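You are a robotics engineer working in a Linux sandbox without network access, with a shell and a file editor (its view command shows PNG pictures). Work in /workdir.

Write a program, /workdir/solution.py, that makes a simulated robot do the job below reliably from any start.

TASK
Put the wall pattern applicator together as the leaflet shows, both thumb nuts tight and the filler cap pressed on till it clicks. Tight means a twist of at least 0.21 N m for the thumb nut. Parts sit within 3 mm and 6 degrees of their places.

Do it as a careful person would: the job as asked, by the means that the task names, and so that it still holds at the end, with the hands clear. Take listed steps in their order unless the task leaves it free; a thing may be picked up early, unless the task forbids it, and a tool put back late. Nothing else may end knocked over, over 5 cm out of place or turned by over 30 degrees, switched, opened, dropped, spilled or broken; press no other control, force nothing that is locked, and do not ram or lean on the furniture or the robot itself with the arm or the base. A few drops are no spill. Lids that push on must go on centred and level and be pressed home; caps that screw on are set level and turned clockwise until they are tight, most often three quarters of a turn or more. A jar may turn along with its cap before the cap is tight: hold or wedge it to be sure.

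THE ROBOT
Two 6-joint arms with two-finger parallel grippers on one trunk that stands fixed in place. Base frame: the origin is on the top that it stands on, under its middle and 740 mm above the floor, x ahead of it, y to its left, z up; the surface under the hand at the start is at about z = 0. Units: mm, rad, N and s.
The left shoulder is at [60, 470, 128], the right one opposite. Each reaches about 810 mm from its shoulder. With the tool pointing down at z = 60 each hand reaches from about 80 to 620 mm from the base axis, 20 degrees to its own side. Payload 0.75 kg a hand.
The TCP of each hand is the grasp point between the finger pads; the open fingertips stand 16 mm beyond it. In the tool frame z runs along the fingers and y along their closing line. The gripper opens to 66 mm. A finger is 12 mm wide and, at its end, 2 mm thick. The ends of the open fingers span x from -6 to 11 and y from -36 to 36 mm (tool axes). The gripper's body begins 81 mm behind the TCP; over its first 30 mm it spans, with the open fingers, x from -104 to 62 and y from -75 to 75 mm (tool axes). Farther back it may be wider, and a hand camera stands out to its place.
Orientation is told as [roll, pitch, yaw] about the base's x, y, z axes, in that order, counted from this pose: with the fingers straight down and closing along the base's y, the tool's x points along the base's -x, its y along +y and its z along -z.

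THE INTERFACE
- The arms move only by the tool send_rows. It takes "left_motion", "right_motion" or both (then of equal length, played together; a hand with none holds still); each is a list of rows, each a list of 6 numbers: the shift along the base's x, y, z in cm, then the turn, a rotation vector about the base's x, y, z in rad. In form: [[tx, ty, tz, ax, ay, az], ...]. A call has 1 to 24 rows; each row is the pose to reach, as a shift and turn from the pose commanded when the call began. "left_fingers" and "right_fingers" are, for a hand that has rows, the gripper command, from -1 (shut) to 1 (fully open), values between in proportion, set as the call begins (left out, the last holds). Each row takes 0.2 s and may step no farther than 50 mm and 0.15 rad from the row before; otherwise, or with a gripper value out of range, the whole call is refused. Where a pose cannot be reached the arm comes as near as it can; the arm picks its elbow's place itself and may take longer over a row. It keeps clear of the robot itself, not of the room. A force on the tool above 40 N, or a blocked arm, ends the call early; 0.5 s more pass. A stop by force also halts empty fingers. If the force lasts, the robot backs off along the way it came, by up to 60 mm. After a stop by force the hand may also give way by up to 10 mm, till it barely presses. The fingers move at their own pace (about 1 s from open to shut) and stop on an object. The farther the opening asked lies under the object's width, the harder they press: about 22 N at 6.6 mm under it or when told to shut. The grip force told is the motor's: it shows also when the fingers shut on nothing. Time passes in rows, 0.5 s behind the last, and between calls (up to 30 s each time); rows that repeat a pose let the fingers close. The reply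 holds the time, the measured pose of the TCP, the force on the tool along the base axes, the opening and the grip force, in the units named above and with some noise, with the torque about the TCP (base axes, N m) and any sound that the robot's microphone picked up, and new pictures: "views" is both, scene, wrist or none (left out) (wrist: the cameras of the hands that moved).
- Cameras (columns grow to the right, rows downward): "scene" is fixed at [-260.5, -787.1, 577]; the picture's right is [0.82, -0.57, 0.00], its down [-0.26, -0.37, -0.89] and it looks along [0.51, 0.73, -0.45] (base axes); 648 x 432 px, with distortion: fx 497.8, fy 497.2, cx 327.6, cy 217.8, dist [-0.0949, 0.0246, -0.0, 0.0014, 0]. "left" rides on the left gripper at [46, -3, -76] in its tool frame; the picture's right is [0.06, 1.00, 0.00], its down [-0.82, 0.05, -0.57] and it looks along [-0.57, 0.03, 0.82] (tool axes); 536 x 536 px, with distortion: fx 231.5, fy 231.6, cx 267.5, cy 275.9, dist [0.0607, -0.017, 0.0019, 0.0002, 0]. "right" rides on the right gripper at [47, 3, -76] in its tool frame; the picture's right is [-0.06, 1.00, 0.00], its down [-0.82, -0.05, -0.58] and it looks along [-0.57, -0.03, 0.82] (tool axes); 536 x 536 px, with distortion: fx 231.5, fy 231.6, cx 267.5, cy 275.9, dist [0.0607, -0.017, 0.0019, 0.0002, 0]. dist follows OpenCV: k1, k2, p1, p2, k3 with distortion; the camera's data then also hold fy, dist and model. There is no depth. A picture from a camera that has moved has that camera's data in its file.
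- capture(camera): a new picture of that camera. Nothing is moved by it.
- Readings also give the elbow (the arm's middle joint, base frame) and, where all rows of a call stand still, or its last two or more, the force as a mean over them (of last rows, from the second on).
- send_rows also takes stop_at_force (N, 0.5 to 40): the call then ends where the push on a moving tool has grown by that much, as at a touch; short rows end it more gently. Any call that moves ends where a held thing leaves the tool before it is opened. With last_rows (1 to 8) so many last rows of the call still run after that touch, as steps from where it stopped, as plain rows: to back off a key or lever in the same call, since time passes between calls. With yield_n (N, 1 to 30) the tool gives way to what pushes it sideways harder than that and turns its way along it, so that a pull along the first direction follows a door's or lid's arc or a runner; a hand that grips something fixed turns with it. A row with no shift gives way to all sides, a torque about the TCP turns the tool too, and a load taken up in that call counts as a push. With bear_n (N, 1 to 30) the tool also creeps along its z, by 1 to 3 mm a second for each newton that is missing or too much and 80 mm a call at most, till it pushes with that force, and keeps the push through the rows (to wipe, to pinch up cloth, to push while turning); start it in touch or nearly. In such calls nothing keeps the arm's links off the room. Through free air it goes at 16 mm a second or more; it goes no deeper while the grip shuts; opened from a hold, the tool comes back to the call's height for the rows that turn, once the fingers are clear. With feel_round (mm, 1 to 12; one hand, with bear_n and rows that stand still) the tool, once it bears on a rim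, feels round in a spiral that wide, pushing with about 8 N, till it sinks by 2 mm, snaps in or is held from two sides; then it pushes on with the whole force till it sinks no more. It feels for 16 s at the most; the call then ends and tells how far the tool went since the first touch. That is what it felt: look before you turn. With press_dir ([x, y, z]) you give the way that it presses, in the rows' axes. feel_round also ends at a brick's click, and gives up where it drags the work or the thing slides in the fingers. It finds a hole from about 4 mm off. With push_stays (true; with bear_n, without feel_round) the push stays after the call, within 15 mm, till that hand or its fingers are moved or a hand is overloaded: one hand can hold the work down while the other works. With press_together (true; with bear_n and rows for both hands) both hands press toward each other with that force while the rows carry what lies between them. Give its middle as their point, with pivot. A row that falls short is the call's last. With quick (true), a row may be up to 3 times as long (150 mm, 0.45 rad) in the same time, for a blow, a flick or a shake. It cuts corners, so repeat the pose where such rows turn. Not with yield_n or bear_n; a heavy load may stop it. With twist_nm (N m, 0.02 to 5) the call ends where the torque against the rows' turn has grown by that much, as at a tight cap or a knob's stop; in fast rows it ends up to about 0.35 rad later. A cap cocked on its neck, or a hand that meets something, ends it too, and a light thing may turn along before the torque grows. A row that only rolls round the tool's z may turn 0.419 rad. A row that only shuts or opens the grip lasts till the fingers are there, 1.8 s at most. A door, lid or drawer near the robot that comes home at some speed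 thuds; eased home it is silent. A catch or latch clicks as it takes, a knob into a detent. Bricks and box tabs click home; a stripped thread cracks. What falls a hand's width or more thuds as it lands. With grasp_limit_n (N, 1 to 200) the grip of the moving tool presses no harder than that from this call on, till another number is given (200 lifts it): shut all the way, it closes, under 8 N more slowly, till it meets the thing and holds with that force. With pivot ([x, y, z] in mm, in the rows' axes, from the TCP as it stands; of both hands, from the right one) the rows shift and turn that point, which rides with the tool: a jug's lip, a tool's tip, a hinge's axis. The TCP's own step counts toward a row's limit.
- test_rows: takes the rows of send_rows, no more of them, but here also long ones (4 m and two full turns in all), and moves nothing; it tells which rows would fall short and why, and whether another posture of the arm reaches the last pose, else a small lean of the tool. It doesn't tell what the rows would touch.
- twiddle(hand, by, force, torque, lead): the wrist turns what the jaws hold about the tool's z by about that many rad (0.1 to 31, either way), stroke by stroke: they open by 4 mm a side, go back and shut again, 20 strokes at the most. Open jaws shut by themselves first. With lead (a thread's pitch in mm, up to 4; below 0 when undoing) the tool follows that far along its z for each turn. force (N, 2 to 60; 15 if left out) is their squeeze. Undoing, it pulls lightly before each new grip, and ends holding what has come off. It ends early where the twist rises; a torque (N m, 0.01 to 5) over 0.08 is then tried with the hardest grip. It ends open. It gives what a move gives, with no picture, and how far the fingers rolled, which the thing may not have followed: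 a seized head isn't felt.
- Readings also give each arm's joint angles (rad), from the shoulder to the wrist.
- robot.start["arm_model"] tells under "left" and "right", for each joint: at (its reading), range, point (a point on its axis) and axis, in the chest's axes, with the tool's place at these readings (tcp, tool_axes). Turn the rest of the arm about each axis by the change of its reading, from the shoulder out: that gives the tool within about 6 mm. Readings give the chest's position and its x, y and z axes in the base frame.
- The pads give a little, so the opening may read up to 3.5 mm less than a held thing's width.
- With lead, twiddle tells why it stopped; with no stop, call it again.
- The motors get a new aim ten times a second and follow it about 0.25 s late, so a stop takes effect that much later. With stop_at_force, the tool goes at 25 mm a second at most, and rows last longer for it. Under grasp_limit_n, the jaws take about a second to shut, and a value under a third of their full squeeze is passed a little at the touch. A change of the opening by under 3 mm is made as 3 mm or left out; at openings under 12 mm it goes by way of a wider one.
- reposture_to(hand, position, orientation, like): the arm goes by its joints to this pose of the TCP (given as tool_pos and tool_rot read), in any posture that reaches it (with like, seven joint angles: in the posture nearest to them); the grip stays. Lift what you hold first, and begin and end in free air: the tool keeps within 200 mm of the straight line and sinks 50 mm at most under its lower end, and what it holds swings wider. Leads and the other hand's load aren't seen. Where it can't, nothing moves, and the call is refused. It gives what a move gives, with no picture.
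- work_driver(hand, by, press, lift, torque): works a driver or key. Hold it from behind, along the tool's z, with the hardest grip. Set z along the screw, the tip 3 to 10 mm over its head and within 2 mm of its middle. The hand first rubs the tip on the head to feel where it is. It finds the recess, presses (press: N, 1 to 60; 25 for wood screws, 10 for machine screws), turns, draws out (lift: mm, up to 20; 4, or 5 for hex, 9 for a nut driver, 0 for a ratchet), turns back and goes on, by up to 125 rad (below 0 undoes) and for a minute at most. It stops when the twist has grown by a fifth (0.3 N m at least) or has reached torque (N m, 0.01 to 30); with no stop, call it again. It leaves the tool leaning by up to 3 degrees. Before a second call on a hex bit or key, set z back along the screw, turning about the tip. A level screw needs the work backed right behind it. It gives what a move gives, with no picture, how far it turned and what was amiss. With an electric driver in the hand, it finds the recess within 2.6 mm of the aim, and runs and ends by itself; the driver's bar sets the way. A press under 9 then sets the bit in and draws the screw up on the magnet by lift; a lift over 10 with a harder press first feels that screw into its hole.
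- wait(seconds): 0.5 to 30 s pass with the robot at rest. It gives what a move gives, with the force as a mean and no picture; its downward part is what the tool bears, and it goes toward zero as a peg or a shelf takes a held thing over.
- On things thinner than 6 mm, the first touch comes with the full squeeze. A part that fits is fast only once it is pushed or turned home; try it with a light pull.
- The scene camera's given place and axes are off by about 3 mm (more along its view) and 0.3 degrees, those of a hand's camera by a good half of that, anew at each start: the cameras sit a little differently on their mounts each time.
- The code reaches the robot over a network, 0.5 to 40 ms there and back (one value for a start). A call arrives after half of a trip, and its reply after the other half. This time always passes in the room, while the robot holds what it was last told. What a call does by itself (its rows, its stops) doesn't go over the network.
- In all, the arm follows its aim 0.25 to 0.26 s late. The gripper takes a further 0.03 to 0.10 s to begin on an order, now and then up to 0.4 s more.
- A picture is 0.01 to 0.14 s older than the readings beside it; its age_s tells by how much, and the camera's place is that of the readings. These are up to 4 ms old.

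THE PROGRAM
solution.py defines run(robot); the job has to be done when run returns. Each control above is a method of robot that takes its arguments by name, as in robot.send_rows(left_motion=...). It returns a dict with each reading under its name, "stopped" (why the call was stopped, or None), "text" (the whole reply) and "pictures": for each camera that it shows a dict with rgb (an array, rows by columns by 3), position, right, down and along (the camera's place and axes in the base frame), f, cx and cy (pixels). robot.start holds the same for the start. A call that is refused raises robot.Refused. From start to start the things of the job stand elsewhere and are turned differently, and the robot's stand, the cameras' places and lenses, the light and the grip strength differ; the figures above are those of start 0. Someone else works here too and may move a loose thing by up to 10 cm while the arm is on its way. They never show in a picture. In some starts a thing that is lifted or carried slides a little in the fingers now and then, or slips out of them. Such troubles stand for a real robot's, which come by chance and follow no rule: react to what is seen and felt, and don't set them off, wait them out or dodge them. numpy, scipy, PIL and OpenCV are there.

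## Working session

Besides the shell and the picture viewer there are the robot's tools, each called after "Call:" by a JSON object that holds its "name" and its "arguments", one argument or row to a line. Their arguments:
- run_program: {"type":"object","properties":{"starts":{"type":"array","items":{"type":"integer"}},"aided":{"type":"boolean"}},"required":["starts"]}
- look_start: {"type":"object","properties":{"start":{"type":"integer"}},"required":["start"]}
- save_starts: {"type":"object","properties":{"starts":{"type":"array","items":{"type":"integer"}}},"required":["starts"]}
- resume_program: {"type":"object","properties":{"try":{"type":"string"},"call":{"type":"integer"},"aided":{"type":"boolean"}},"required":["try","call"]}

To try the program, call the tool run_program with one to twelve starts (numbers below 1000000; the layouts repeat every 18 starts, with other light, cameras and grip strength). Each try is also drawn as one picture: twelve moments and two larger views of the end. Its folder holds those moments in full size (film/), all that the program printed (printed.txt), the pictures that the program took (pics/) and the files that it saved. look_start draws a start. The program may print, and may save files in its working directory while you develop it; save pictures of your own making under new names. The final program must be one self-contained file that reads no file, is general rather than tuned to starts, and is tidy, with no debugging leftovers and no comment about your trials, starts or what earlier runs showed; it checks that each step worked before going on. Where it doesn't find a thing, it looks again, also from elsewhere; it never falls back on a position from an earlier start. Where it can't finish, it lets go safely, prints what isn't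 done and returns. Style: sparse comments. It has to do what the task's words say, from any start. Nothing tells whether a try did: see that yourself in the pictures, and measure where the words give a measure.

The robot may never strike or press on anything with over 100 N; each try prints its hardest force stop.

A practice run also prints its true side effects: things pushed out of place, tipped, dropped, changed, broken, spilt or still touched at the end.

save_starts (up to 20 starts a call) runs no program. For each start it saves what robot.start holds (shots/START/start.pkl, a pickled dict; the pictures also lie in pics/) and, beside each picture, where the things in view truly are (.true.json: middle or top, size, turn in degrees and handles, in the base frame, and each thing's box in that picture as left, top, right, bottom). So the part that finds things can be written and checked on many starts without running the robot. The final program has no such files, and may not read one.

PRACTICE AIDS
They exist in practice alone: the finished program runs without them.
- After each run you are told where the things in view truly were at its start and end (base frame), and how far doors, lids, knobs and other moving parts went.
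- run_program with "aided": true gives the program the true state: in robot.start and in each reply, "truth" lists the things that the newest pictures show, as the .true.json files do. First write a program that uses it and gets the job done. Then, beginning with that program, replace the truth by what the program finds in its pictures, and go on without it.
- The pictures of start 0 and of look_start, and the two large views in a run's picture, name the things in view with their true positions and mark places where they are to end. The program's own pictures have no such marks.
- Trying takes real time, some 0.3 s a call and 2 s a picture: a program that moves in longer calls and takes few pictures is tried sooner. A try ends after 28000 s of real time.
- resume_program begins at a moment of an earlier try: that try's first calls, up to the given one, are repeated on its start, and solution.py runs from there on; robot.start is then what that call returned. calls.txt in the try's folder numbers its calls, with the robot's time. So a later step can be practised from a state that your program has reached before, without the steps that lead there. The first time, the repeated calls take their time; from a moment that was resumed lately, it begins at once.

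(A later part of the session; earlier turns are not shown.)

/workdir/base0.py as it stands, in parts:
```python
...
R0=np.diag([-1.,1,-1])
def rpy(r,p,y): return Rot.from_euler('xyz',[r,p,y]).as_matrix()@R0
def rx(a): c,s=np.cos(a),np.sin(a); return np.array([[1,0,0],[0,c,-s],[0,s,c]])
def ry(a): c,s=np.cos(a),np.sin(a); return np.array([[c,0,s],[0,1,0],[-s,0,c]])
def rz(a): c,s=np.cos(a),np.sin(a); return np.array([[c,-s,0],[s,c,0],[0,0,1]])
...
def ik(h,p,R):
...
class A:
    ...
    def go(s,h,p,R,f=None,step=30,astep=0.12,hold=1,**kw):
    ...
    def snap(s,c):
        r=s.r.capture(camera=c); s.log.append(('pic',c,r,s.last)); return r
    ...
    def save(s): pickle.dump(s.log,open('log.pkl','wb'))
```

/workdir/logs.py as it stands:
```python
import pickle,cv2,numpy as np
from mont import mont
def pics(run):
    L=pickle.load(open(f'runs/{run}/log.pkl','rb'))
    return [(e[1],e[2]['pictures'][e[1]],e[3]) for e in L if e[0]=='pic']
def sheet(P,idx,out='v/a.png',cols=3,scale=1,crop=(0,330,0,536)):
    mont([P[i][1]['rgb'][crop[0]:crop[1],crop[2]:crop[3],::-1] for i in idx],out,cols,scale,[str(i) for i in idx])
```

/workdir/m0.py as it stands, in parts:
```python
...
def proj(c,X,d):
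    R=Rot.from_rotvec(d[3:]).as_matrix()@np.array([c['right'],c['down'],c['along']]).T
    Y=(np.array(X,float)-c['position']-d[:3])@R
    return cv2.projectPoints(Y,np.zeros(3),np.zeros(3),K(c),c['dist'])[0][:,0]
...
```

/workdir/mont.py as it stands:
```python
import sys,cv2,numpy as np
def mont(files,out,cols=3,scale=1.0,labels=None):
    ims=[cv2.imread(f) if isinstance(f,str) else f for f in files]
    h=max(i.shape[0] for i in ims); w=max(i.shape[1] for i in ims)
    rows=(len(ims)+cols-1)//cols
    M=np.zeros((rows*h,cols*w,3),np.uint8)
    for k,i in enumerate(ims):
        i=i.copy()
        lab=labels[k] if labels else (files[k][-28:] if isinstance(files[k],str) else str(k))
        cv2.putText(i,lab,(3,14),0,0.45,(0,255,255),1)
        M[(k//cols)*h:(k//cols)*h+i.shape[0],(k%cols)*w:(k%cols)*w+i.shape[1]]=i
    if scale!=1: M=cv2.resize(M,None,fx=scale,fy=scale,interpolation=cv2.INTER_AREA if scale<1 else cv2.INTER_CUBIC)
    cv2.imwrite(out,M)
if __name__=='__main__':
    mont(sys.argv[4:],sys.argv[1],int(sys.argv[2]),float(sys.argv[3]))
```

View /workdir/v/a.png

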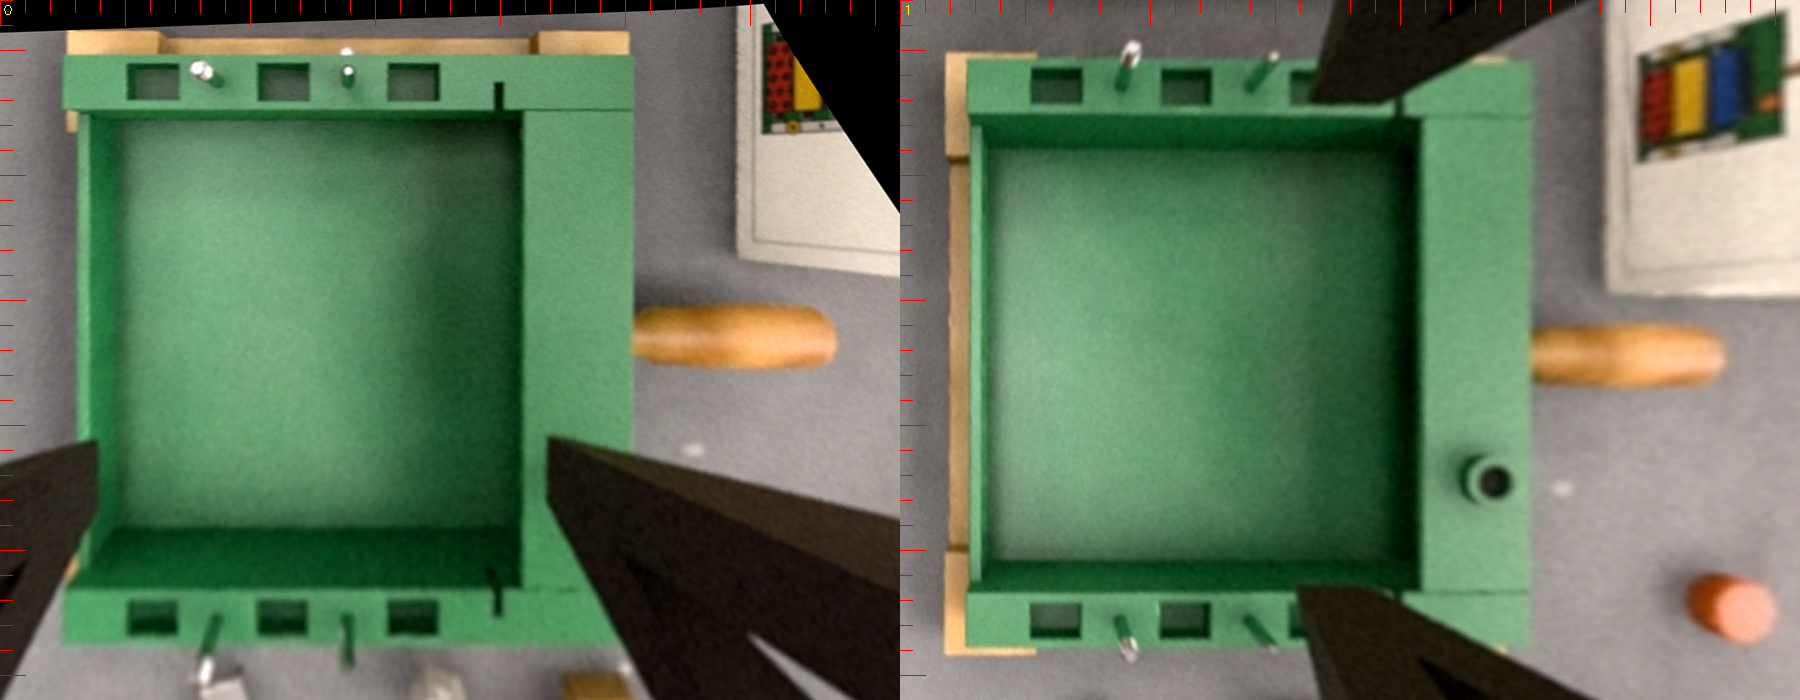

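```bash
cd /workdir; cat > eng.py <<'E'
from base0 import *
from logs import *
from scipy.optimize import least_squares
def T(R=None,p=(0,0,0)):
    M=np.eye(4)
    if R is not None:M[:3,:3]=R
    M[:3,3]=p;return M
def inv(M): return T(M[:3,:3].T,-M[:3,:3].T@M[:3,3])
def ap(M,X): return np.asarray(X,float)@M[:3,:3].T+M[:3,3]
def ex(d): return T(cv2.Rodrigues(np.asarray(d[3:],float))[0],d[:3])
def lg(M): return np.r_[M[:3,3],Rot.from_matrix(M[:3,:3]).as_rotvec()]
class View:
    def __init__(s,c):
        s.c=c;s.T=T(np.array([c['right'],c['down'],c['along']]).T,c['position'])
        u,_,v=np.linalg.svd(s.T[:3,:3]);s.T[:3,:3]=u@v
        s.rgb=c['rgb'];s.im=cv2.GaussianBlur(s.rgb.astype('f4'),(0,0),.6)
        s.fing=cv2.dilate(cv2.morphologyEx(((s.im.max(2)<62)&(np.arange(536)[:,None]>210)).astype('u1'),cv2.MORPH_OPEN,np.ones((9,9))),np.ones((9,9)))>0
    def px(s,Y):
        c=s.c;k1,k2,p1,p2,_=c['dist'];z=np.maximum(Y[...,2],1e-3);x=np.clip(Y[...,0]/z,-1.6,1.6);y=np.clip(Y[...,1]/z,-1.6,1.6);r=x*x+y*y;k=1+r*(k1+k2*r)
        return np.stack([c['f']*(x*k+2*p1*x*y+p2*(r+2*x*x))+c['cx'],c['fy']*(y*k+p1*(r+2*y*y)+2*p2*x*y)+c['cy']],-1)
    def ray(s,uv):
        c=s.c;K=np.array([[c['f'],0,c['cx']],[0,c['fy'],c['cy']],[0,0,1]])
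        q=cv2.undistortPointsIter(np.array(uv,float).reshape(-1,1,2),K,np.array(c['dist']),None,None,(3,30,1e-9))[:,0]
        return np.c_[q,np.ones(len(q))]
class Model:
    def __init__(s): s.P=[];s.D=[];s.S=[];s.C=[]
    def line(s,a,b,n):
        a=np.array(a,float);b=np.array(b,float);t=((np.arange(n)+.5)/n*.84+.08)[:,None]
        s.P.append(a+t*(b-a));s.D.append(np.tile((b-a)/np.linalg.norm(b-a),(n,1)))
    def loop(s,V,n):
        for i in range(len(V)): s.line(V[i],V[(i+1)%len(V)],n[i%len(n)])
    def rect(s,x0,x1,y0,y1,z,n): s.loop([(x0,y0,z),(x1,y0,z),(x1,y1,z),(x0,y1,z)],n)
    def solid(s,lo,hi): s.S.append((np.r_[np.eye(3),-np.eye(3)],np.r_[np.maximum(lo,hi),-np.minimum(lo,hi)]))
    def box(s,lo,hi,n):
        s.solid(lo,hi)
        for z in (lo[2],hi[2]): s.rect(lo[0],hi[0],lo[1],hi[1],z,n[:2])
        for x in (lo[0],hi[0]):
            for y in (lo[1],hi[1]): s.line((x,y,lo[2]),(x,y,hi[2]),n[2])
    def circle(s,c,r,n,ax=2):
        a=np.arange(n)*2*np.pi/n;E=np.roll(np.eye(3),-ax-1,0)
        s.P.append(c+r*np.c_[np.cos(a),np.sin(a)]@E[:2]);s.D.append(np.c_[-np.sin(a),np.cos(a)]@E[:2])
    def cyl(s,c,r,h,n,ax=2):
        E=np.roll(np.eye(3),-ax-1,0);c=np.array(c,float);s.C.append((c,E[2],r,h,n))
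        a=np.arange(16)*np.pi/8;N=np.r_[np.c_[np.cos(a),np.sin(a)]@E[:2],[E[2],-E[2]]]
        s.S.append((N,N@c+np.r_[[r*.98]*16,h,0]))
    def samples(s,eye):
        P=list(s.P);D=list(s.D)
        for c,a,r,h,n in s.C:
            if not n: continue
            e=eye-c;e=e-a*(e@a);d=np.linalg.norm(e);e/=d;k=min(r/d,1)
            for g in(-1,1):
                P.append(c+r*(k*e+g*np.sqrt(1-k*k)*np.cross(a,e))+a*h*((np.arange(n)+.5)/n*.8+.1)[:,None]);D.append(np.tile(a,(n,1)))
        return np.concatenate(P),np.concatenate(D)
    def hidden(s,eye,P,m=.15):
        h=np.zeros(len(P),bool);V=P-eye
        for N,o in s.S:
            a=V@N.T;b=o-m-N@eye
            with np.errstate(all='ignore'): t=b/a
            h|=np.where(a<0,t,0).max(1)<np.where(a>=0,t,1).min(1).clip(None,1)
        return h
def visible(v,m,M):
    eye=inv(M)[:3,3];P,D=m.samples(eye);Y=ap(M,P);uv=v.px(Y);t=v.px(ap(M,P+.1*D))-uv;t/=np.linalg.norm(t,axis=1)[:,None]+1e-12
    ok=(Y[:,2]>10)&(uv>4).all(1)&(uv<531).all(1)&~m.hidden(eye,P)
    i=np.clip(uv,0,535).astype(int);ok&=~v.fing[i[:,1],i[:,0]]
    return ok,uv,t
def profile(v,uv,t,r,st=.5):
    n=np.c_[-t[:,1],t[:,0]];s=np.arange(-r-st,r+1.5*st,st);g=0
    for k in(-1,0,1):
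        g=g+cv2.remap(v.im,(uv[:,None]+k*t[:,None]+n[:,None]*s[:,None]).astype('f4'),None,cv2.INTER_CUBIC,borderMode=cv2.BORDER_REPLICATE)/3
    return n,s[1:-1],np.linalg.norm(g[:,2:]-g[:,:-2],axis=2)/(2*st)
def match(v,m,M,r):
    ok,uv,t=visible(v,m,M);i=np.flatnonzero(ok)
    if not len(i): return i,np.zeros((0,2)),np.zeros((0,2)),np.zeros(0)
    n,s,g=profile(v,uv[i],t[i],r+1)
    pk=(g[:,1:-1]>=g[:,2:])&(g[:,1:-1]>g[:,:-2]);sc=pk*np.minimum(g[:,1:-1],25)*np.exp(-.5*(s[1:-1]/(r*.6))**2)
    k=sc.argmax(1)+1;j=np.arange(len(i));a,b,c=g[j,k-1],g[j,k],g[j,k+1]
    o=s[k]+.25*(a-c)/np.minimum(a-2*b+c,-1e-6);good=(sc.max(1)>0)&(b>5)
    return i[good],(uv[i]+n*o[:,None])[good],n[good],np.minimum(b[good]/20,1)
def resid(v,m,M,mt):
    i,q,n,w=mt;P,_=m.samples(inv(M)[:3,3]);return ((v.px(ap(M,P[i]))-q)*n).sum(1)*w
def coarse(v,m,M,R=30):
    ok,uv,t=visible(v,m,M);uv=uv[ok];t=t[ok]
    im=cv2.GaussianBlur(v.im,(0,0),1);gx=cv2.Sobel(im,-1,1,0)/8;gy=cv2.Sobel(im,-1,0,1)/8
    G=np.array([np.minimum(np.linalg.norm(gx*np.cos(a)+gy*np.sin(a),axis=2),15)-.7*np.minimum(np.linalg.norm(-gx*np.sin(a)+gy*np.cos(a),axis=2),15) for a in np.arange(8)*np.pi/8])*~v.fing
    b=np.round(np.arctan2(t[:,0],-t[:,1])/np.pi*8).astype(int)%8
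    P,_=m.samples(inv(M)[:3,3]);Y=ap(M,P[ok]);best=(-1e9,)
    J=[(v.px(ap(ex(np.eye(6)[3+k]*1e-4),Y))-uv)/1e-4 for k in range(3)]
    for az in np.arange(-.06,.061,.01):
        for ax in np.arange(-.08,.081,.006):
            ay=np.arange(-.08,.081,.006)
            q=(uv+az*J[2]+ax*J[0]+ay[:,None,None]*J[1]+.5).astype(int).clip(0,535)
            s=G[b,q[...,1],q[...,0]].mean(1)
            if s.max()>best[0]: best=(s.max(),ax,ay[s.argmax()],az)
    return ex(np.r_[0,0,0,best[1:]])@M
def fitpose(v,m,M,rs=(6,4,3,2,2),sig=(8,.05)):
    M0=M
    for r in rs:
        mt=match(v,m,M,r)
        s=least_squares(lambda d:np.r_[resid(v,m,ex(d)@M,mt),lg(ex(d)@M@inv(M0))/np.repeat(sig,3)],np.zeros(6),loss='cauchy',f_scale=r/4,x_scale=[1,1,1,.01,.01,.01]);M=ex(s.x)@M
    return M
def draw(v,m,M,sc=2,crop=None):
    ok,uv,t=visible(v,m,M);im=cv2.resize(v.rgb[:,:,::-1],None,fx=sc,fy=sc,interpolation=cv2.INTER_CUBIC)
    for q in uv[ok]: cv2.circle(im,tuple(np.round(((q+.5)*sc-.5)*16).astype(int)),14,(0,0,255),-1,cv2.LINE_AA,4)
    if crop:
        c=(np.median(uv[ok],0)*sc).astype(int).clip(crop,536*sc-crop);return im[c[1]-crop:c[1]+crop,c[0]-crop:c[0]+crop]
    return im[:int(330*sc)]
def bundle(vs,Ms,build,g,free,rs=(3,2,2),prior=None,extra=None):
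    g=dict(g)
    for r in rs:
        m=build(g);mts=[match(v,m,M,r) for v,M in zip(vs,Ms)]
        for it in range(3):
            m=build(g);ms=[build({**g,k:g[k]+.01}) for k in free];nf=len(free);N=nf+6*len(vs);H=np.eye(N)*1e-2;b=np.zeros(N);al=[]
            for j,(v,M,mt) in enumerate(zip(vs,Ms,mts)):
                r0=resid(v,m,M,mt);J=np.c_[np.array([(resid(v,x,M,mt)-r0)/.01 for x in ms]).T,np.array([(resid(v,m,ex(np.eye(6)[k]*1e-5)@M,mt)-r0)/1e-5 for k in range(6)]).T]
                w=1/(1+(r0/.4)**2);ix=np.r_[:nf,nf+6*j:nf+6*j+6];H[np.ix_(ix,ix)]+=J.T@(J*w[:,None]);b[ix]-=J.T@(w*r0);al+=list(r0)
            d=np.linalg.solve(H,b)
            for k,x in zip(free,d): g[k]+=x
            Ms=[ex(d[nf+6*j:nf+6*j+6])@M for j,M in enumerate(Ms)]
    C=np.sqrt(np.diag(np.linalg.inv(H)))*.4
    print('med',np.median(np.abs(al)),' '.join(f'{k}={g[k]:.2f}({c:.2f})' for k,c in zip(free,C)))
    return g,Ms
E
cat > m1.py <<'E'
from eng import *
P=pics('004_start0')
G=dict(x0=227,L=453,H=52,W=118,wi=96,p1=261,p2=313,p3=365,pl=10.5,pw=7.5,yc=107,dk=409,sx=399,sw=1.7,sy=107,nx=433,ny=-52,nr=10,nh=10,ni=7,wh=40,wt=5,st=287,pn=339,sr=3,pr=2.5,sh=90,ph=80,pd=14)
def build(g):
    globals().update(g);m=Model()
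    for s in(-1,1):
        m.solid((x0,s*wi,6),(L,s*W,H))
        m.line((x0,s*W,H),(L,s*W,H),60);m.line((x0,s*wi,H),(sx-3,s*wi,H),50);m.line((x0,s*wi,H),(x0,s*W,H),8)
        for x in(x0,L): m.line((x,s*W,26),(x,s*W,H),8)
        for p in(p1,p2,p3): m.rect(p-pl,p+pl,s*yc-pw,s*yc+pw,H,(8,6))
        m.line((sx-sw,s*wi,H),(sx-sw,s*sy,H),5);m.line((sx+sw,s*wi,H),(sx+sw,s*sy,H),5);m.line((sx-sw,s*sy,H),(sx+sw,s*sy,H),2)
        m.cyl((st,s*yc,H),sr,sh-H,10);m.cyl((pn,s*yc,H),pr,ph-H,8);m.circle((st,s*yc,sh),sr*.8,8);m.circle((pn,s*yc,ph),pr*.7,8)
    m.solid((dk,-wi,6),(L,wi,H));m.line((dk,-wi,H),(dk,wi,H),50);m.line((L,-W,H),(L,W,H),60)
    m.solid((x0,-wi,6),(x0+wt,wi,wh));m.line((x0,-wi,wh),(x0,wi,wh),40);m.line((x0+wt,-wi,wh),(x0+wt,wi,wh),40)
    m.cyl((nx,ny,H),nr,nh,4);m.circle((nx,ny,H+nh),nr,24);m.circle((nx,ny,H+nh),ni,24)
    return m
if __name__=='__main__':
    idx=[0,1,2,3,4,5,6,7,8,9,10,11,12,13,14,15,16,19,20,21,24,25,26,27,28,29,30]
    vs=[View(P[i][1]) for i in idx];m=build(G);F=T(None,(0,80,0))
    Ms=[fitpose(v,m,coarse(v,m,inv(v.T)@F)) for v in vs]
    g,Ms=bundle(vs,Ms,build,G,[k for k in G if k not in('p2','H','W','pd')],(4,3,2,2))
    m=build(g)
    for i,v,M in zip(idx,vs,Ms):
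        C=F@inv(M);print(i,C[:3,3]-v.T[:3,3],np.degrees(lg(C@inv(v.T))[3:]),np.median(np.abs(resid(v,m,M,match(v,m,M,2)))).round(2))
    pickle.dump((idx,g,Ms),open('m1.pkl','wb'))
    mont([draw(vs[k],m,Ms[k],1.7) for k in (3,8,13,22)],'v/a.png',2)
E
time python3 m1.py
```

```text
med 0.1604389596513908 x0=225.10(0.04) L=452.64(0.05) wi=95.92(0.02) p1=261.00(0.03) p3=364.94(0.04) pl=10.38(0.01) pw=7.37(0.01) yc=106.99(0.02) dk=409.15(0.05) sx=399.04(0.05) sw=2.05(0.03) sy=106.99(0.06) nx=432.89(0.06) ny=-49.96(0.05) nr=10.14(0.03) nh=8.39(0.06) ni=6.44(0.04) wh=37.77(0.05) wt=4.85(0.02) st=286.80(0.03) pn=338.83(0.03) sr=2.73(0.01) pr=2.70(0.02) sh=86.74(0.07) ph=79.67(0.07)
0 [-1.93  2.73 -0.93] [-0.47  1.14 -0.8 ] 0.17
1 [-0.16  2.96  0.24] [-0.96  1.18 -0.61] 0.12
2 [-2.11  1.21 -1.34] [-0.52  1.01  0.07] 0.17
3 [-1.5   1.1  -0.85] [-0.61  1.08  0.09] 0.17
4 [-0.35  1.65  0.67] [-0.73  1.57 -0.06] 0.12
5 [-1.74  0.92 -1.1 ] [-0.51  1.05 -0.09] 0.1
6 [-0.52  2.02 -0.09] [-0.88  0.83 -0.02] 0.12
7 [-1.34  1.84 -1.49] [-0.68  1.08  0.07] 0.19
8 [-0.89  2.37 -0.92] [-1.03  0.51  0.19] 0.2
9 [-1.06  2.76 -1.08] [-1.19  0.34  0.21] 0.19
10 [-1.43  1.68 -2.2 ] [-1.    0.58  0.27] 0.14
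11 [-0.05  2.09 -2.12] [-0.62  1.33 -0.63] 0.17
12 [-0.48  3.39 -2.36] [-0.56  1.   -0.12] 0.14
13 [ 0.04  2.78 -1.1 ] [-0.42  0.95 -0.35] 0.18
14 [-1.44  2.92 -1.53] [-0.55  0.93 -0.17] 0.12
15 [-3.16  0.69 -0.73] [0.52 1.22 0.  ] 0.16
16 [-2.68  1.09 -2.49] [0.93 1.24 0.32] 0.19
19 [-1.49  1.05 -1.11] [-0.31  1.34 -0.26] 0.18
20 [-2.6   0.54 -0.98] [-0.78  0.88  0.14] 0.12
21 [-2.49  0.72  0.45] [-0.6   0.82  0.23] 0.13
24 [-2.13  0.29  1.21] [-1.18  0.56 -0.72] 0.16
25 [ 1.87 -2.66 -6.44] [-3.12 -1.54  1.99] 0.1
26 [-2.26 -4.96 -4.64] [-2.87 -1.22  2.67] 0.33
27 [-0.66 -2.94 -8.74] [-3.34 -1.71  2.25] 0.2
28 [ 3.01 -2.36 -6.57] [-3.   -1.35  3.29] 0.18
29 [ 3.11 -1.67 -6.5 ] [-3.12 -1.1   3.09] 0.16
30 [13.25 -9.24  0.2 ] [-2.04  4.21  4.21] 0.51
real	0m17.103s
user	0m16.494s
sys	0m0.624s
```

View /workdir/v/a.png

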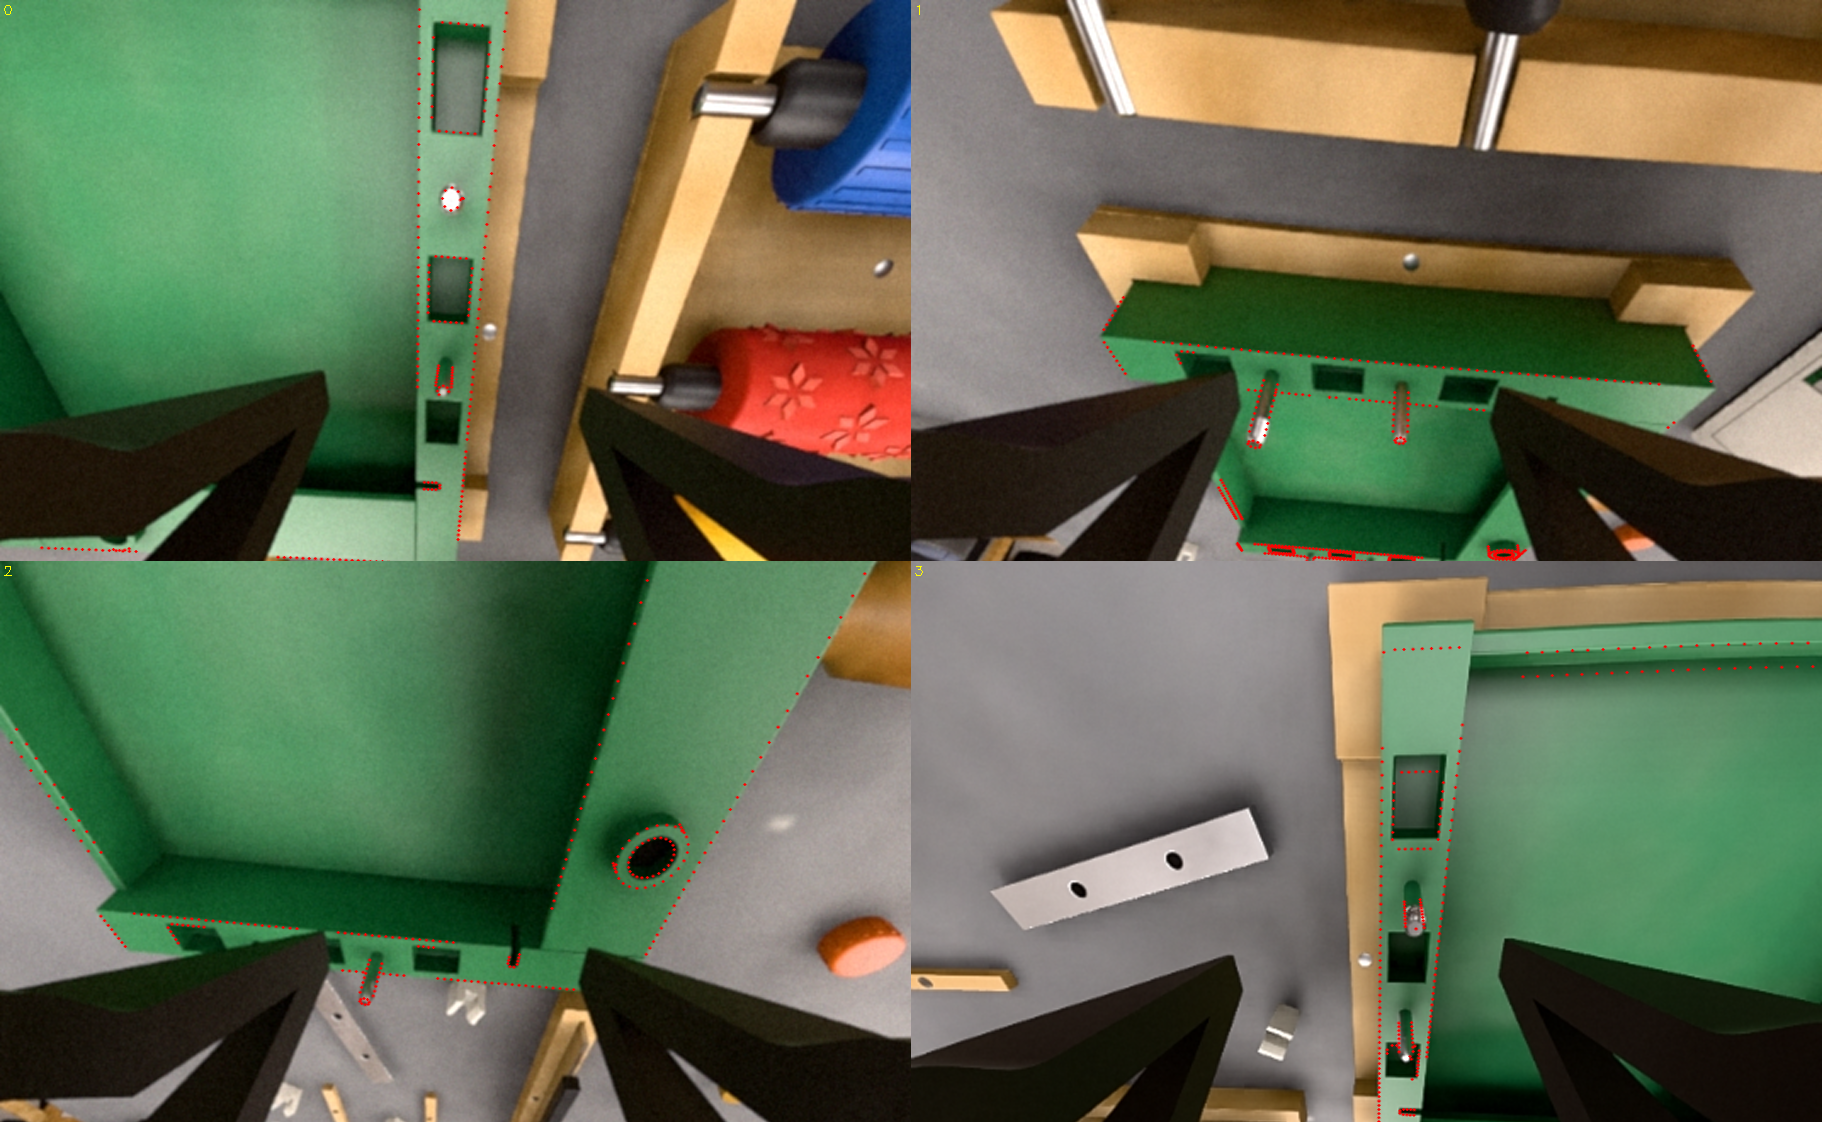

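```bash
cd /workdir
python3 - <<'E'
from logs import *
P=pics('004_start0')
L=[(37,285,193),(39,267,145),(45,263,90),(28,170,68),(31,323,66),(33,267,240),(46,282,165),(45,272,207),(18,249,218),(16,228,68),(10,312,248),(21,50,72),(14,256,241),(30,333,232),(27,297,44),(42,250,230)]
ims=[]
for i,x,y in L:
    x=min(max(x,55),481);y=max(y,55)
    ims.append(cv2.resize(P[i][1]['rgb'][y-55:y+55,x-55:x+55,::-1],None,fx=3.6,fy=3.6,interpolation=cv2.INTER_CUBIC))
mont(ims,'v/a.png',4,1,[str(l[0]) for l in L])
E
```

```text
(no output)
```

View /workdir/v/a.png

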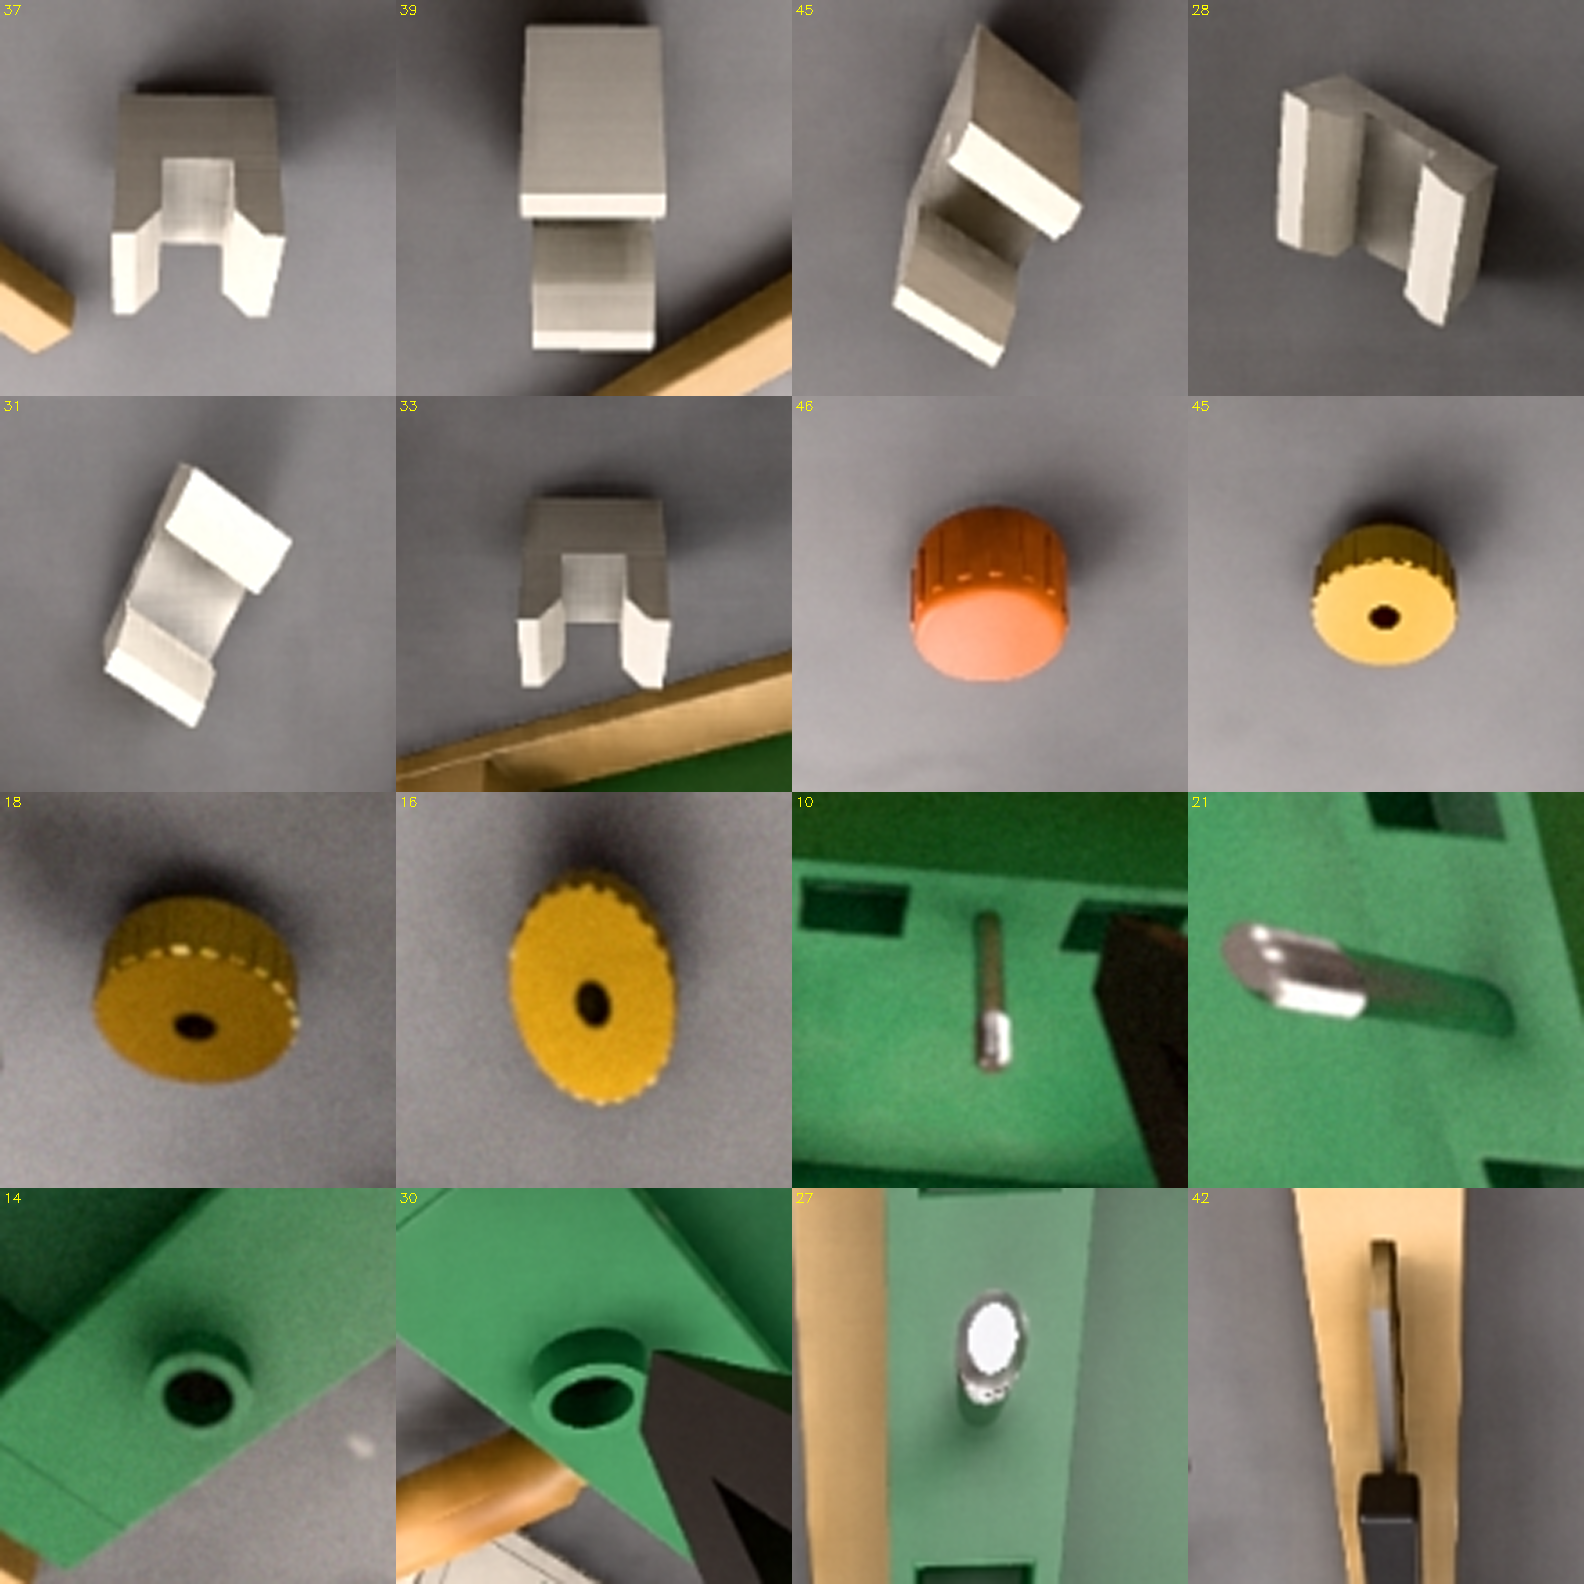

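```bash
cd /workdir; cat > m2.py <<'E'
from eng import *
import sys
P=pics('004_start0')
idx,gf,MF=pickle.load(open('m1.pkl','rb'))
def camT(i):
    v=View(P[i][1])
    if i in idx and i not in(26,30): C=T(None,(2,80,2))@inv(MF[idx.index(i)])
    elif i>24: C=T(Rot.from_rotvec(np.radians([-3,-1.3,2.7])).as_matrix()@v.T[:3,:3],v.T[:3,3]+[3,-2,-4])
    else: C=T(Rot.from_rotvec(np.radians([-.5,1.1,0])).as_matrix()@v.T[:3,:3],v.T[:3,3]+[0,1,1])
    return v,C
def job(items,build,G,free,crop,rs=(3,2,2),sig=(4,.03)):
    vs=[];Ms=[];m=build(G)
    for i,W in items:
        v,C=camT(i);vs.append(v);Ms.append(fitpose(v,m,coarse(v,m,inv(C)@W),(4,3,2),sig))
    g,Ms=bundle(vs,Ms,build,G,free,rs)
    return [cv2.resize(draw(v,build(g),M,4 if crop<200 else 2,crop),(380,380)) for v,M in zip(vs,Ms)],g,vs,Ms
def W(x,y,z,yaw=0): return T(rz(np.radians(yaw)),(x,y,z))
def block(g):
    globals().update(g);m=Model()
    V=[(-a,0),(a,0),(a,h),(c,h),(s,hc),(s,hs),(-s,hs),(-s,hc),(-c,h),(-a,h)]
    for y in(-b,b): m.loop([(x,y,z) for x,z in V],(10,12,2,3,5,5,5,3,2,12))
    for x,z in V: m.line((x,-b,z),(x,b,z),8)
    m.solid((-a,-b,0),(a,b,hs))
    for k in(-1,1): m.solid((k*a,-b,0),(k*s,b,hc));m.solid((k*a,-b,0),(k*c,b,h))
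    return m
def bar(g):
    globals().update(g);m=Model();m.box((-l,-w,0),(l,w,h),(50,8,4));m.circle((h1,0,h),r1,20);m.circle((h2,0,h),r2,20);return m
def wiper(g):
    globals().update(g);m=Model();m.solid((-t,-l,0),(t,l,hb));m.box((-w,-gl,g0),(w,gl,h),(4,50,4))
    for x in(-t,t): m.line((x,-l,hb),(x,-gl,hb),15);m.line((x,l,hb),(x,gl,hb),15)
    for y in(-l,l): m.line((0,y,12),(0,y,hb),8)
    m.box((-sw,-sl,-z0),(sw,sl,sh),(8,50,4));return m
def roller(g):
    globals().update(g);m=Model();m.cyl((0,-l,0),r,2*l,40,1)
    for k in(-1,1):
        m.circle((0,k*l,0),r,40,1);m.cyl((0,l if k>0 else -cl,0),cr,cl-l,8,1);m.cyl((0,cl if k>0 else -al,0),ar,al-cl,8,1);m.circle((0,k*al,0),ar,12,1);m.circle((0,k*cl,0),cr-1,16,1)
    return m
if __name__=='__main__':
    ims=[]
    A_,B_,C_=W(219,-264,0,138),W(384,-97,0,-26),W(549,-219,0,-2)
    ims+=job([(36,A_),(37,A_),(38,A_),(39,A_),(28,B_),(29,B_),(31,B_),(32,B_),(33,B_),(45,C_)],block,dict(a=10,b=7,h=26,c=7.3,s=4.3,hc=22,hs=12),'b h c s hc hs'.split(),160)[0][:6]
    K1=W(299,-157,0,-75)
    ims+=job([(i,K1) for i in(0,25,26,27,34,35)],bar,dict(l=68,w=10,h=10,h1=-24,h2=28,r1=3.3,r2=3.3),'w h h1 h2 r1 r2'.split(),260,(5,3,2))[0][2:]
    K1=W(436,-403,0,160)
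    ims+=job([(i,K1) for i in(40,43,44,47)],bar,dict(l=68,w=10,h=10,h1=-26,h2=26,r1=3.3,r2=3.3),'w h h1 h2 r1 r2'.split(),260,(7,5,3,2))[0][1:3]
    ims+=job([(i,W(461,-210,5)) for i in(25,31,40,41,42)],wiper,dict(t=1,l=106,hb=35,w=6,gl=65,g0=33,h=45,sw=13,sl=112,z0=5,sh=10),'t hb w gl g0 sw sl z0 sh'.split(),400,(8,6,4,3,2))[0]
    ims+=job([(i,W(351,375,40)) for i in(2,3,21,22,23,24)],roller,dict(l=75,r=25,cl=97,cr=9,al=116,ar=4),'l cl cr al ar'.split(),400,(8,6,4,3,2))[0][3:]
    mont(ims,'v/a.png',5)
E
time python3 m2.py
```

```text
med 0.1111734574984184 b=7.00(0.01) h=24.05(0.14) c=7.30(0.02) s=4.28(0.01) hc=19.93(0.13) hs=11.53(0.09)
med 0.0754182408086596 w=10.08(0.02) h=9.39(0.28) h1=-25.95(0.07) h2=26.18(0.08) r1=3.54(0.03) r2=3.51(0.03)
med 0.10165932505215897 w=10.16(0.03) h=9.28(0.23) h1=-26.47(0.16) h2=25.56(0.13) r1=3.44(0.04) r2=3.57(0.03)
med 0.17603441495880695 t=0.00(0.03) hb=34.03(0.08) w=4.86(0.05) gl=63.47(0.22) g0=32.44(0.15) sw=13.77(0.05) sl=106.51(0.11) z0=3.59(0.21) sh=14.69(0.11)
med 0.3460633571246736 l=73.81(0.19) cl=95.40(0.27) cr=9.68(0.05) al=116.23(0.25) ar=3.71(0.05)
real	0m8.380s
user	0m8.044s
sys	0m0.565s
```

View /workdir/v/a.png

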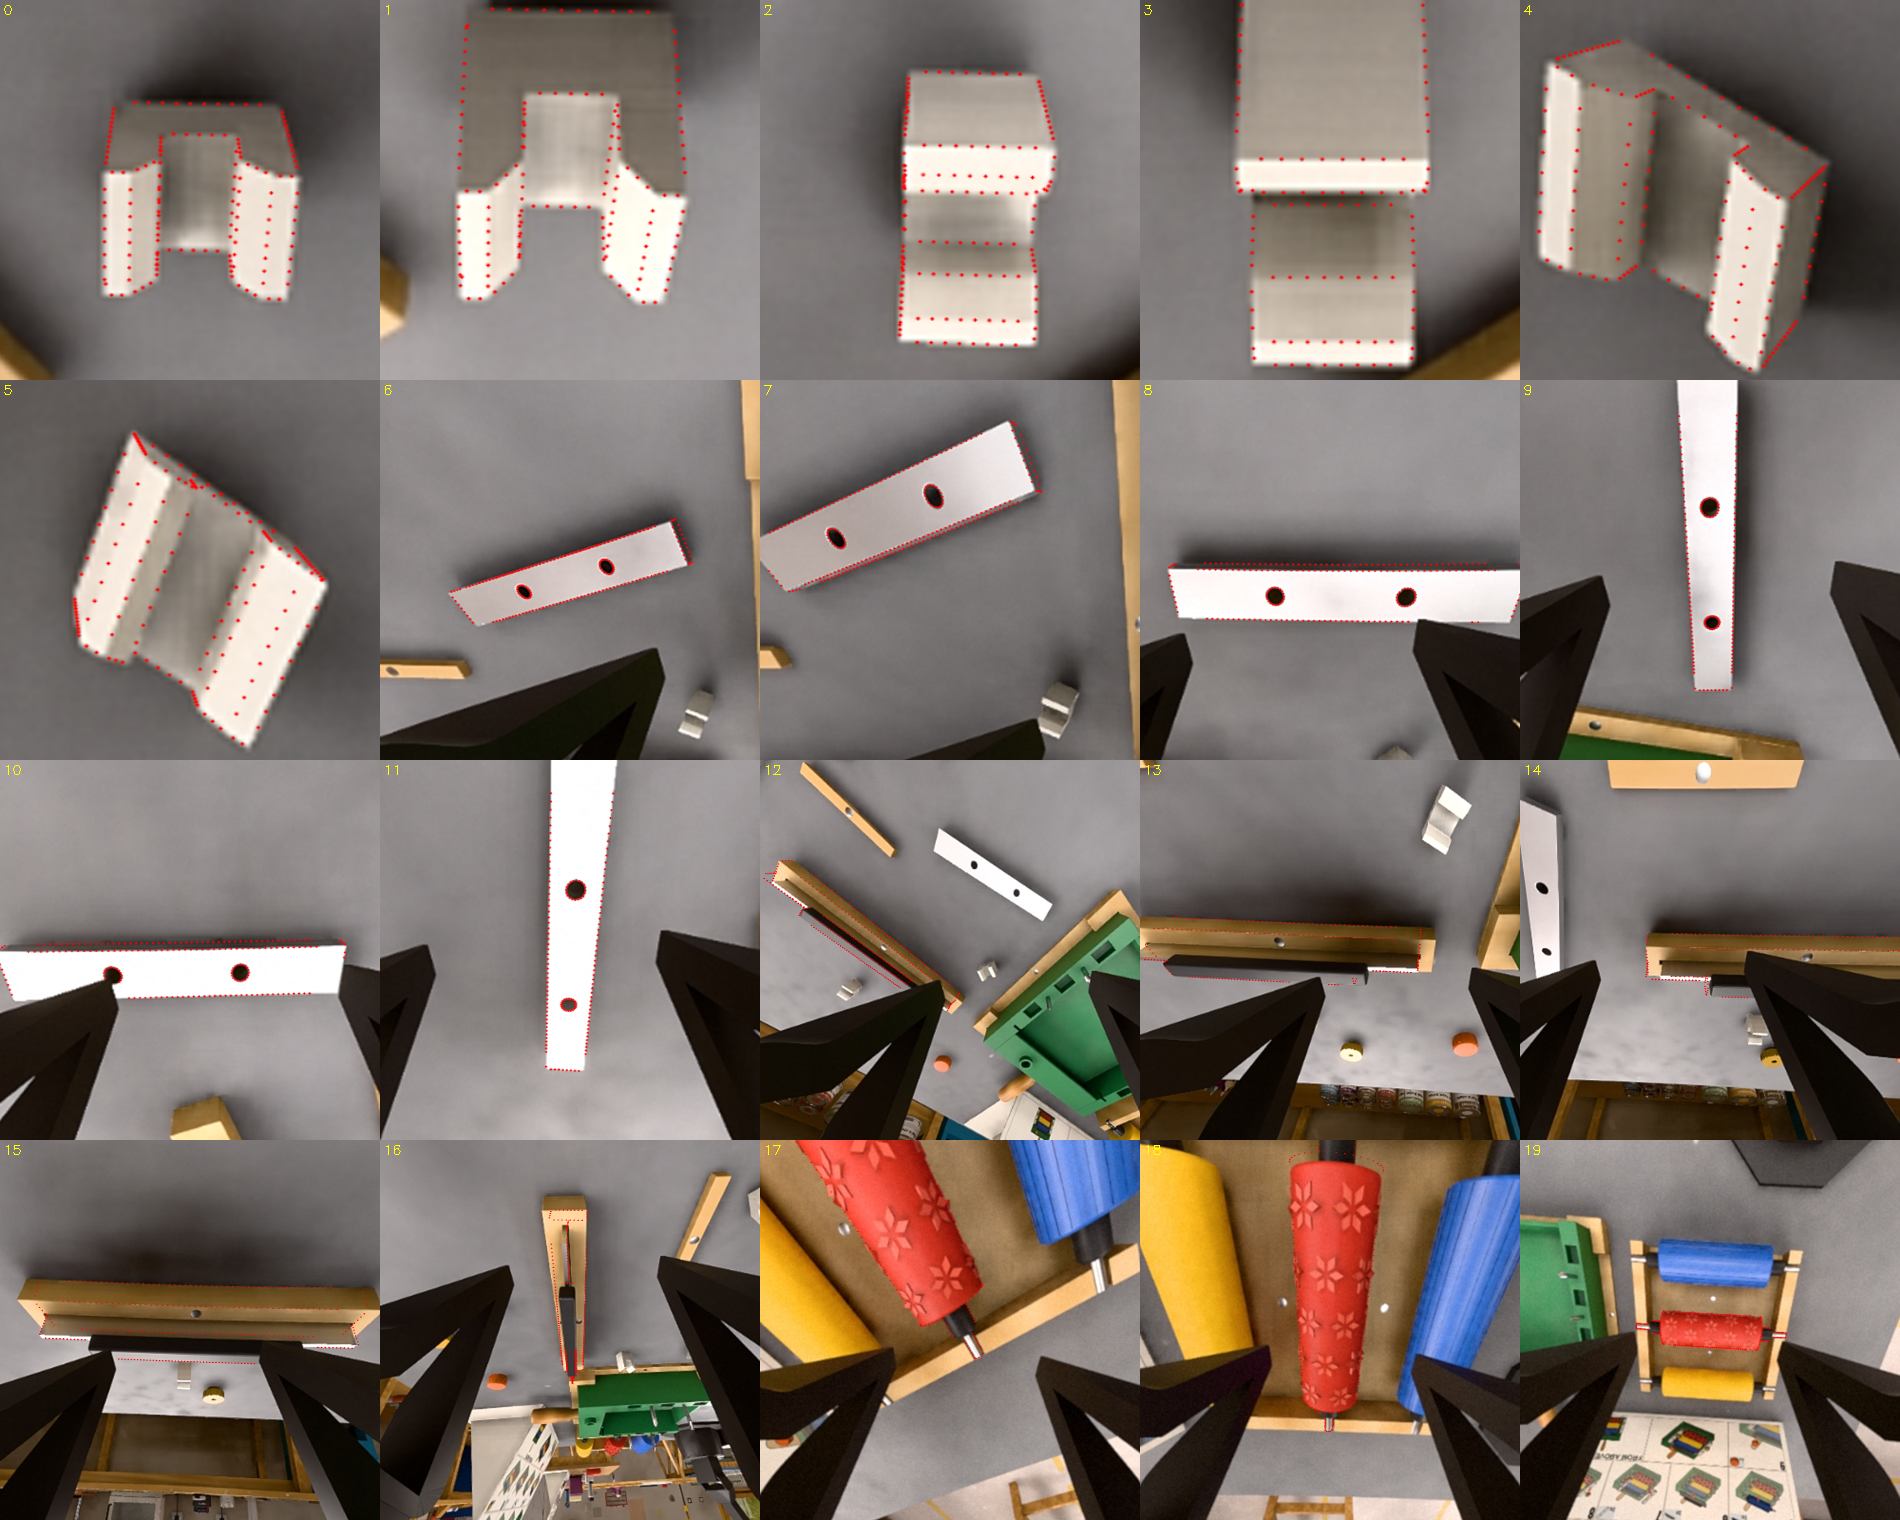

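```bash
cd /workdir
cp base0.py solution.py; cat >> solution.py <<'E'
def run(robot):
    a=A(robot);rng=np.random.default_rng(int(robot.start['left_tool_pos'][0]*10))
    F=[np.array(t['centre'])+[-72,0,0] for t in robot.start['truth'] if t['name']=='applicator frame'][0]
    a.go('right',(300,-420,300),rpy(0,0,0.3))
    for h in('left','right'):
        n=0;sg=1 if h=='left' else -1
        while n<36:
            p=np.array([rng.uniform(150,430),F[1]+sg*rng.uniform(-110,330),rng.uniform(135,260)])
            d=F-p;yaw=np.arctan2(d[1],d[0])+rng.normal()*.5
            if np.hypot(*d[:2])<120: yaw=rng.uniform(-2,2)
            R=rz(yaw)@rx(rng.normal()*.15)@ry(-rng.uniform(-.25,.5))@R0
            q=ik(h,p,R)
            if q is None or q[2]<.5 or q[4]<.6 or abs(q[5]-a.q(h)[5])>2.2 or abs(q[5])>2.6: continue
            c=p+R@[46,0,-76];e=R.T@(F-c);e/=np.linalg.norm(e)
            if e@[-.3,0,.954]<.9: continue
            a.go(h,p,R);a.snap(h);n+=1
        p=F+[-10,sg*107,85];R=rpy(-sg*.15,0,-sg*.3)
        while ik(h,p,R) is None or ik(h,p,R)[2]<.6: p[1]+=sg*10
        a.go(h,p+[0,0,60],R);a.go(h,p,R)
        for ax in range(3):
            for k in(2,4,6,8,10,8,6,4,2,0,-2,-4,-2,0):
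                a.go(h,p+np.eye(3)[ax]*k*(1.5 if ax==2 else 1),R);a.snap(h)
        a.go(h,p+[0,0,100],R)
        a.go(h,(250,sg*420,300),rpy(0,0,0))
    a.save()
E
```

```text
(no output)
```

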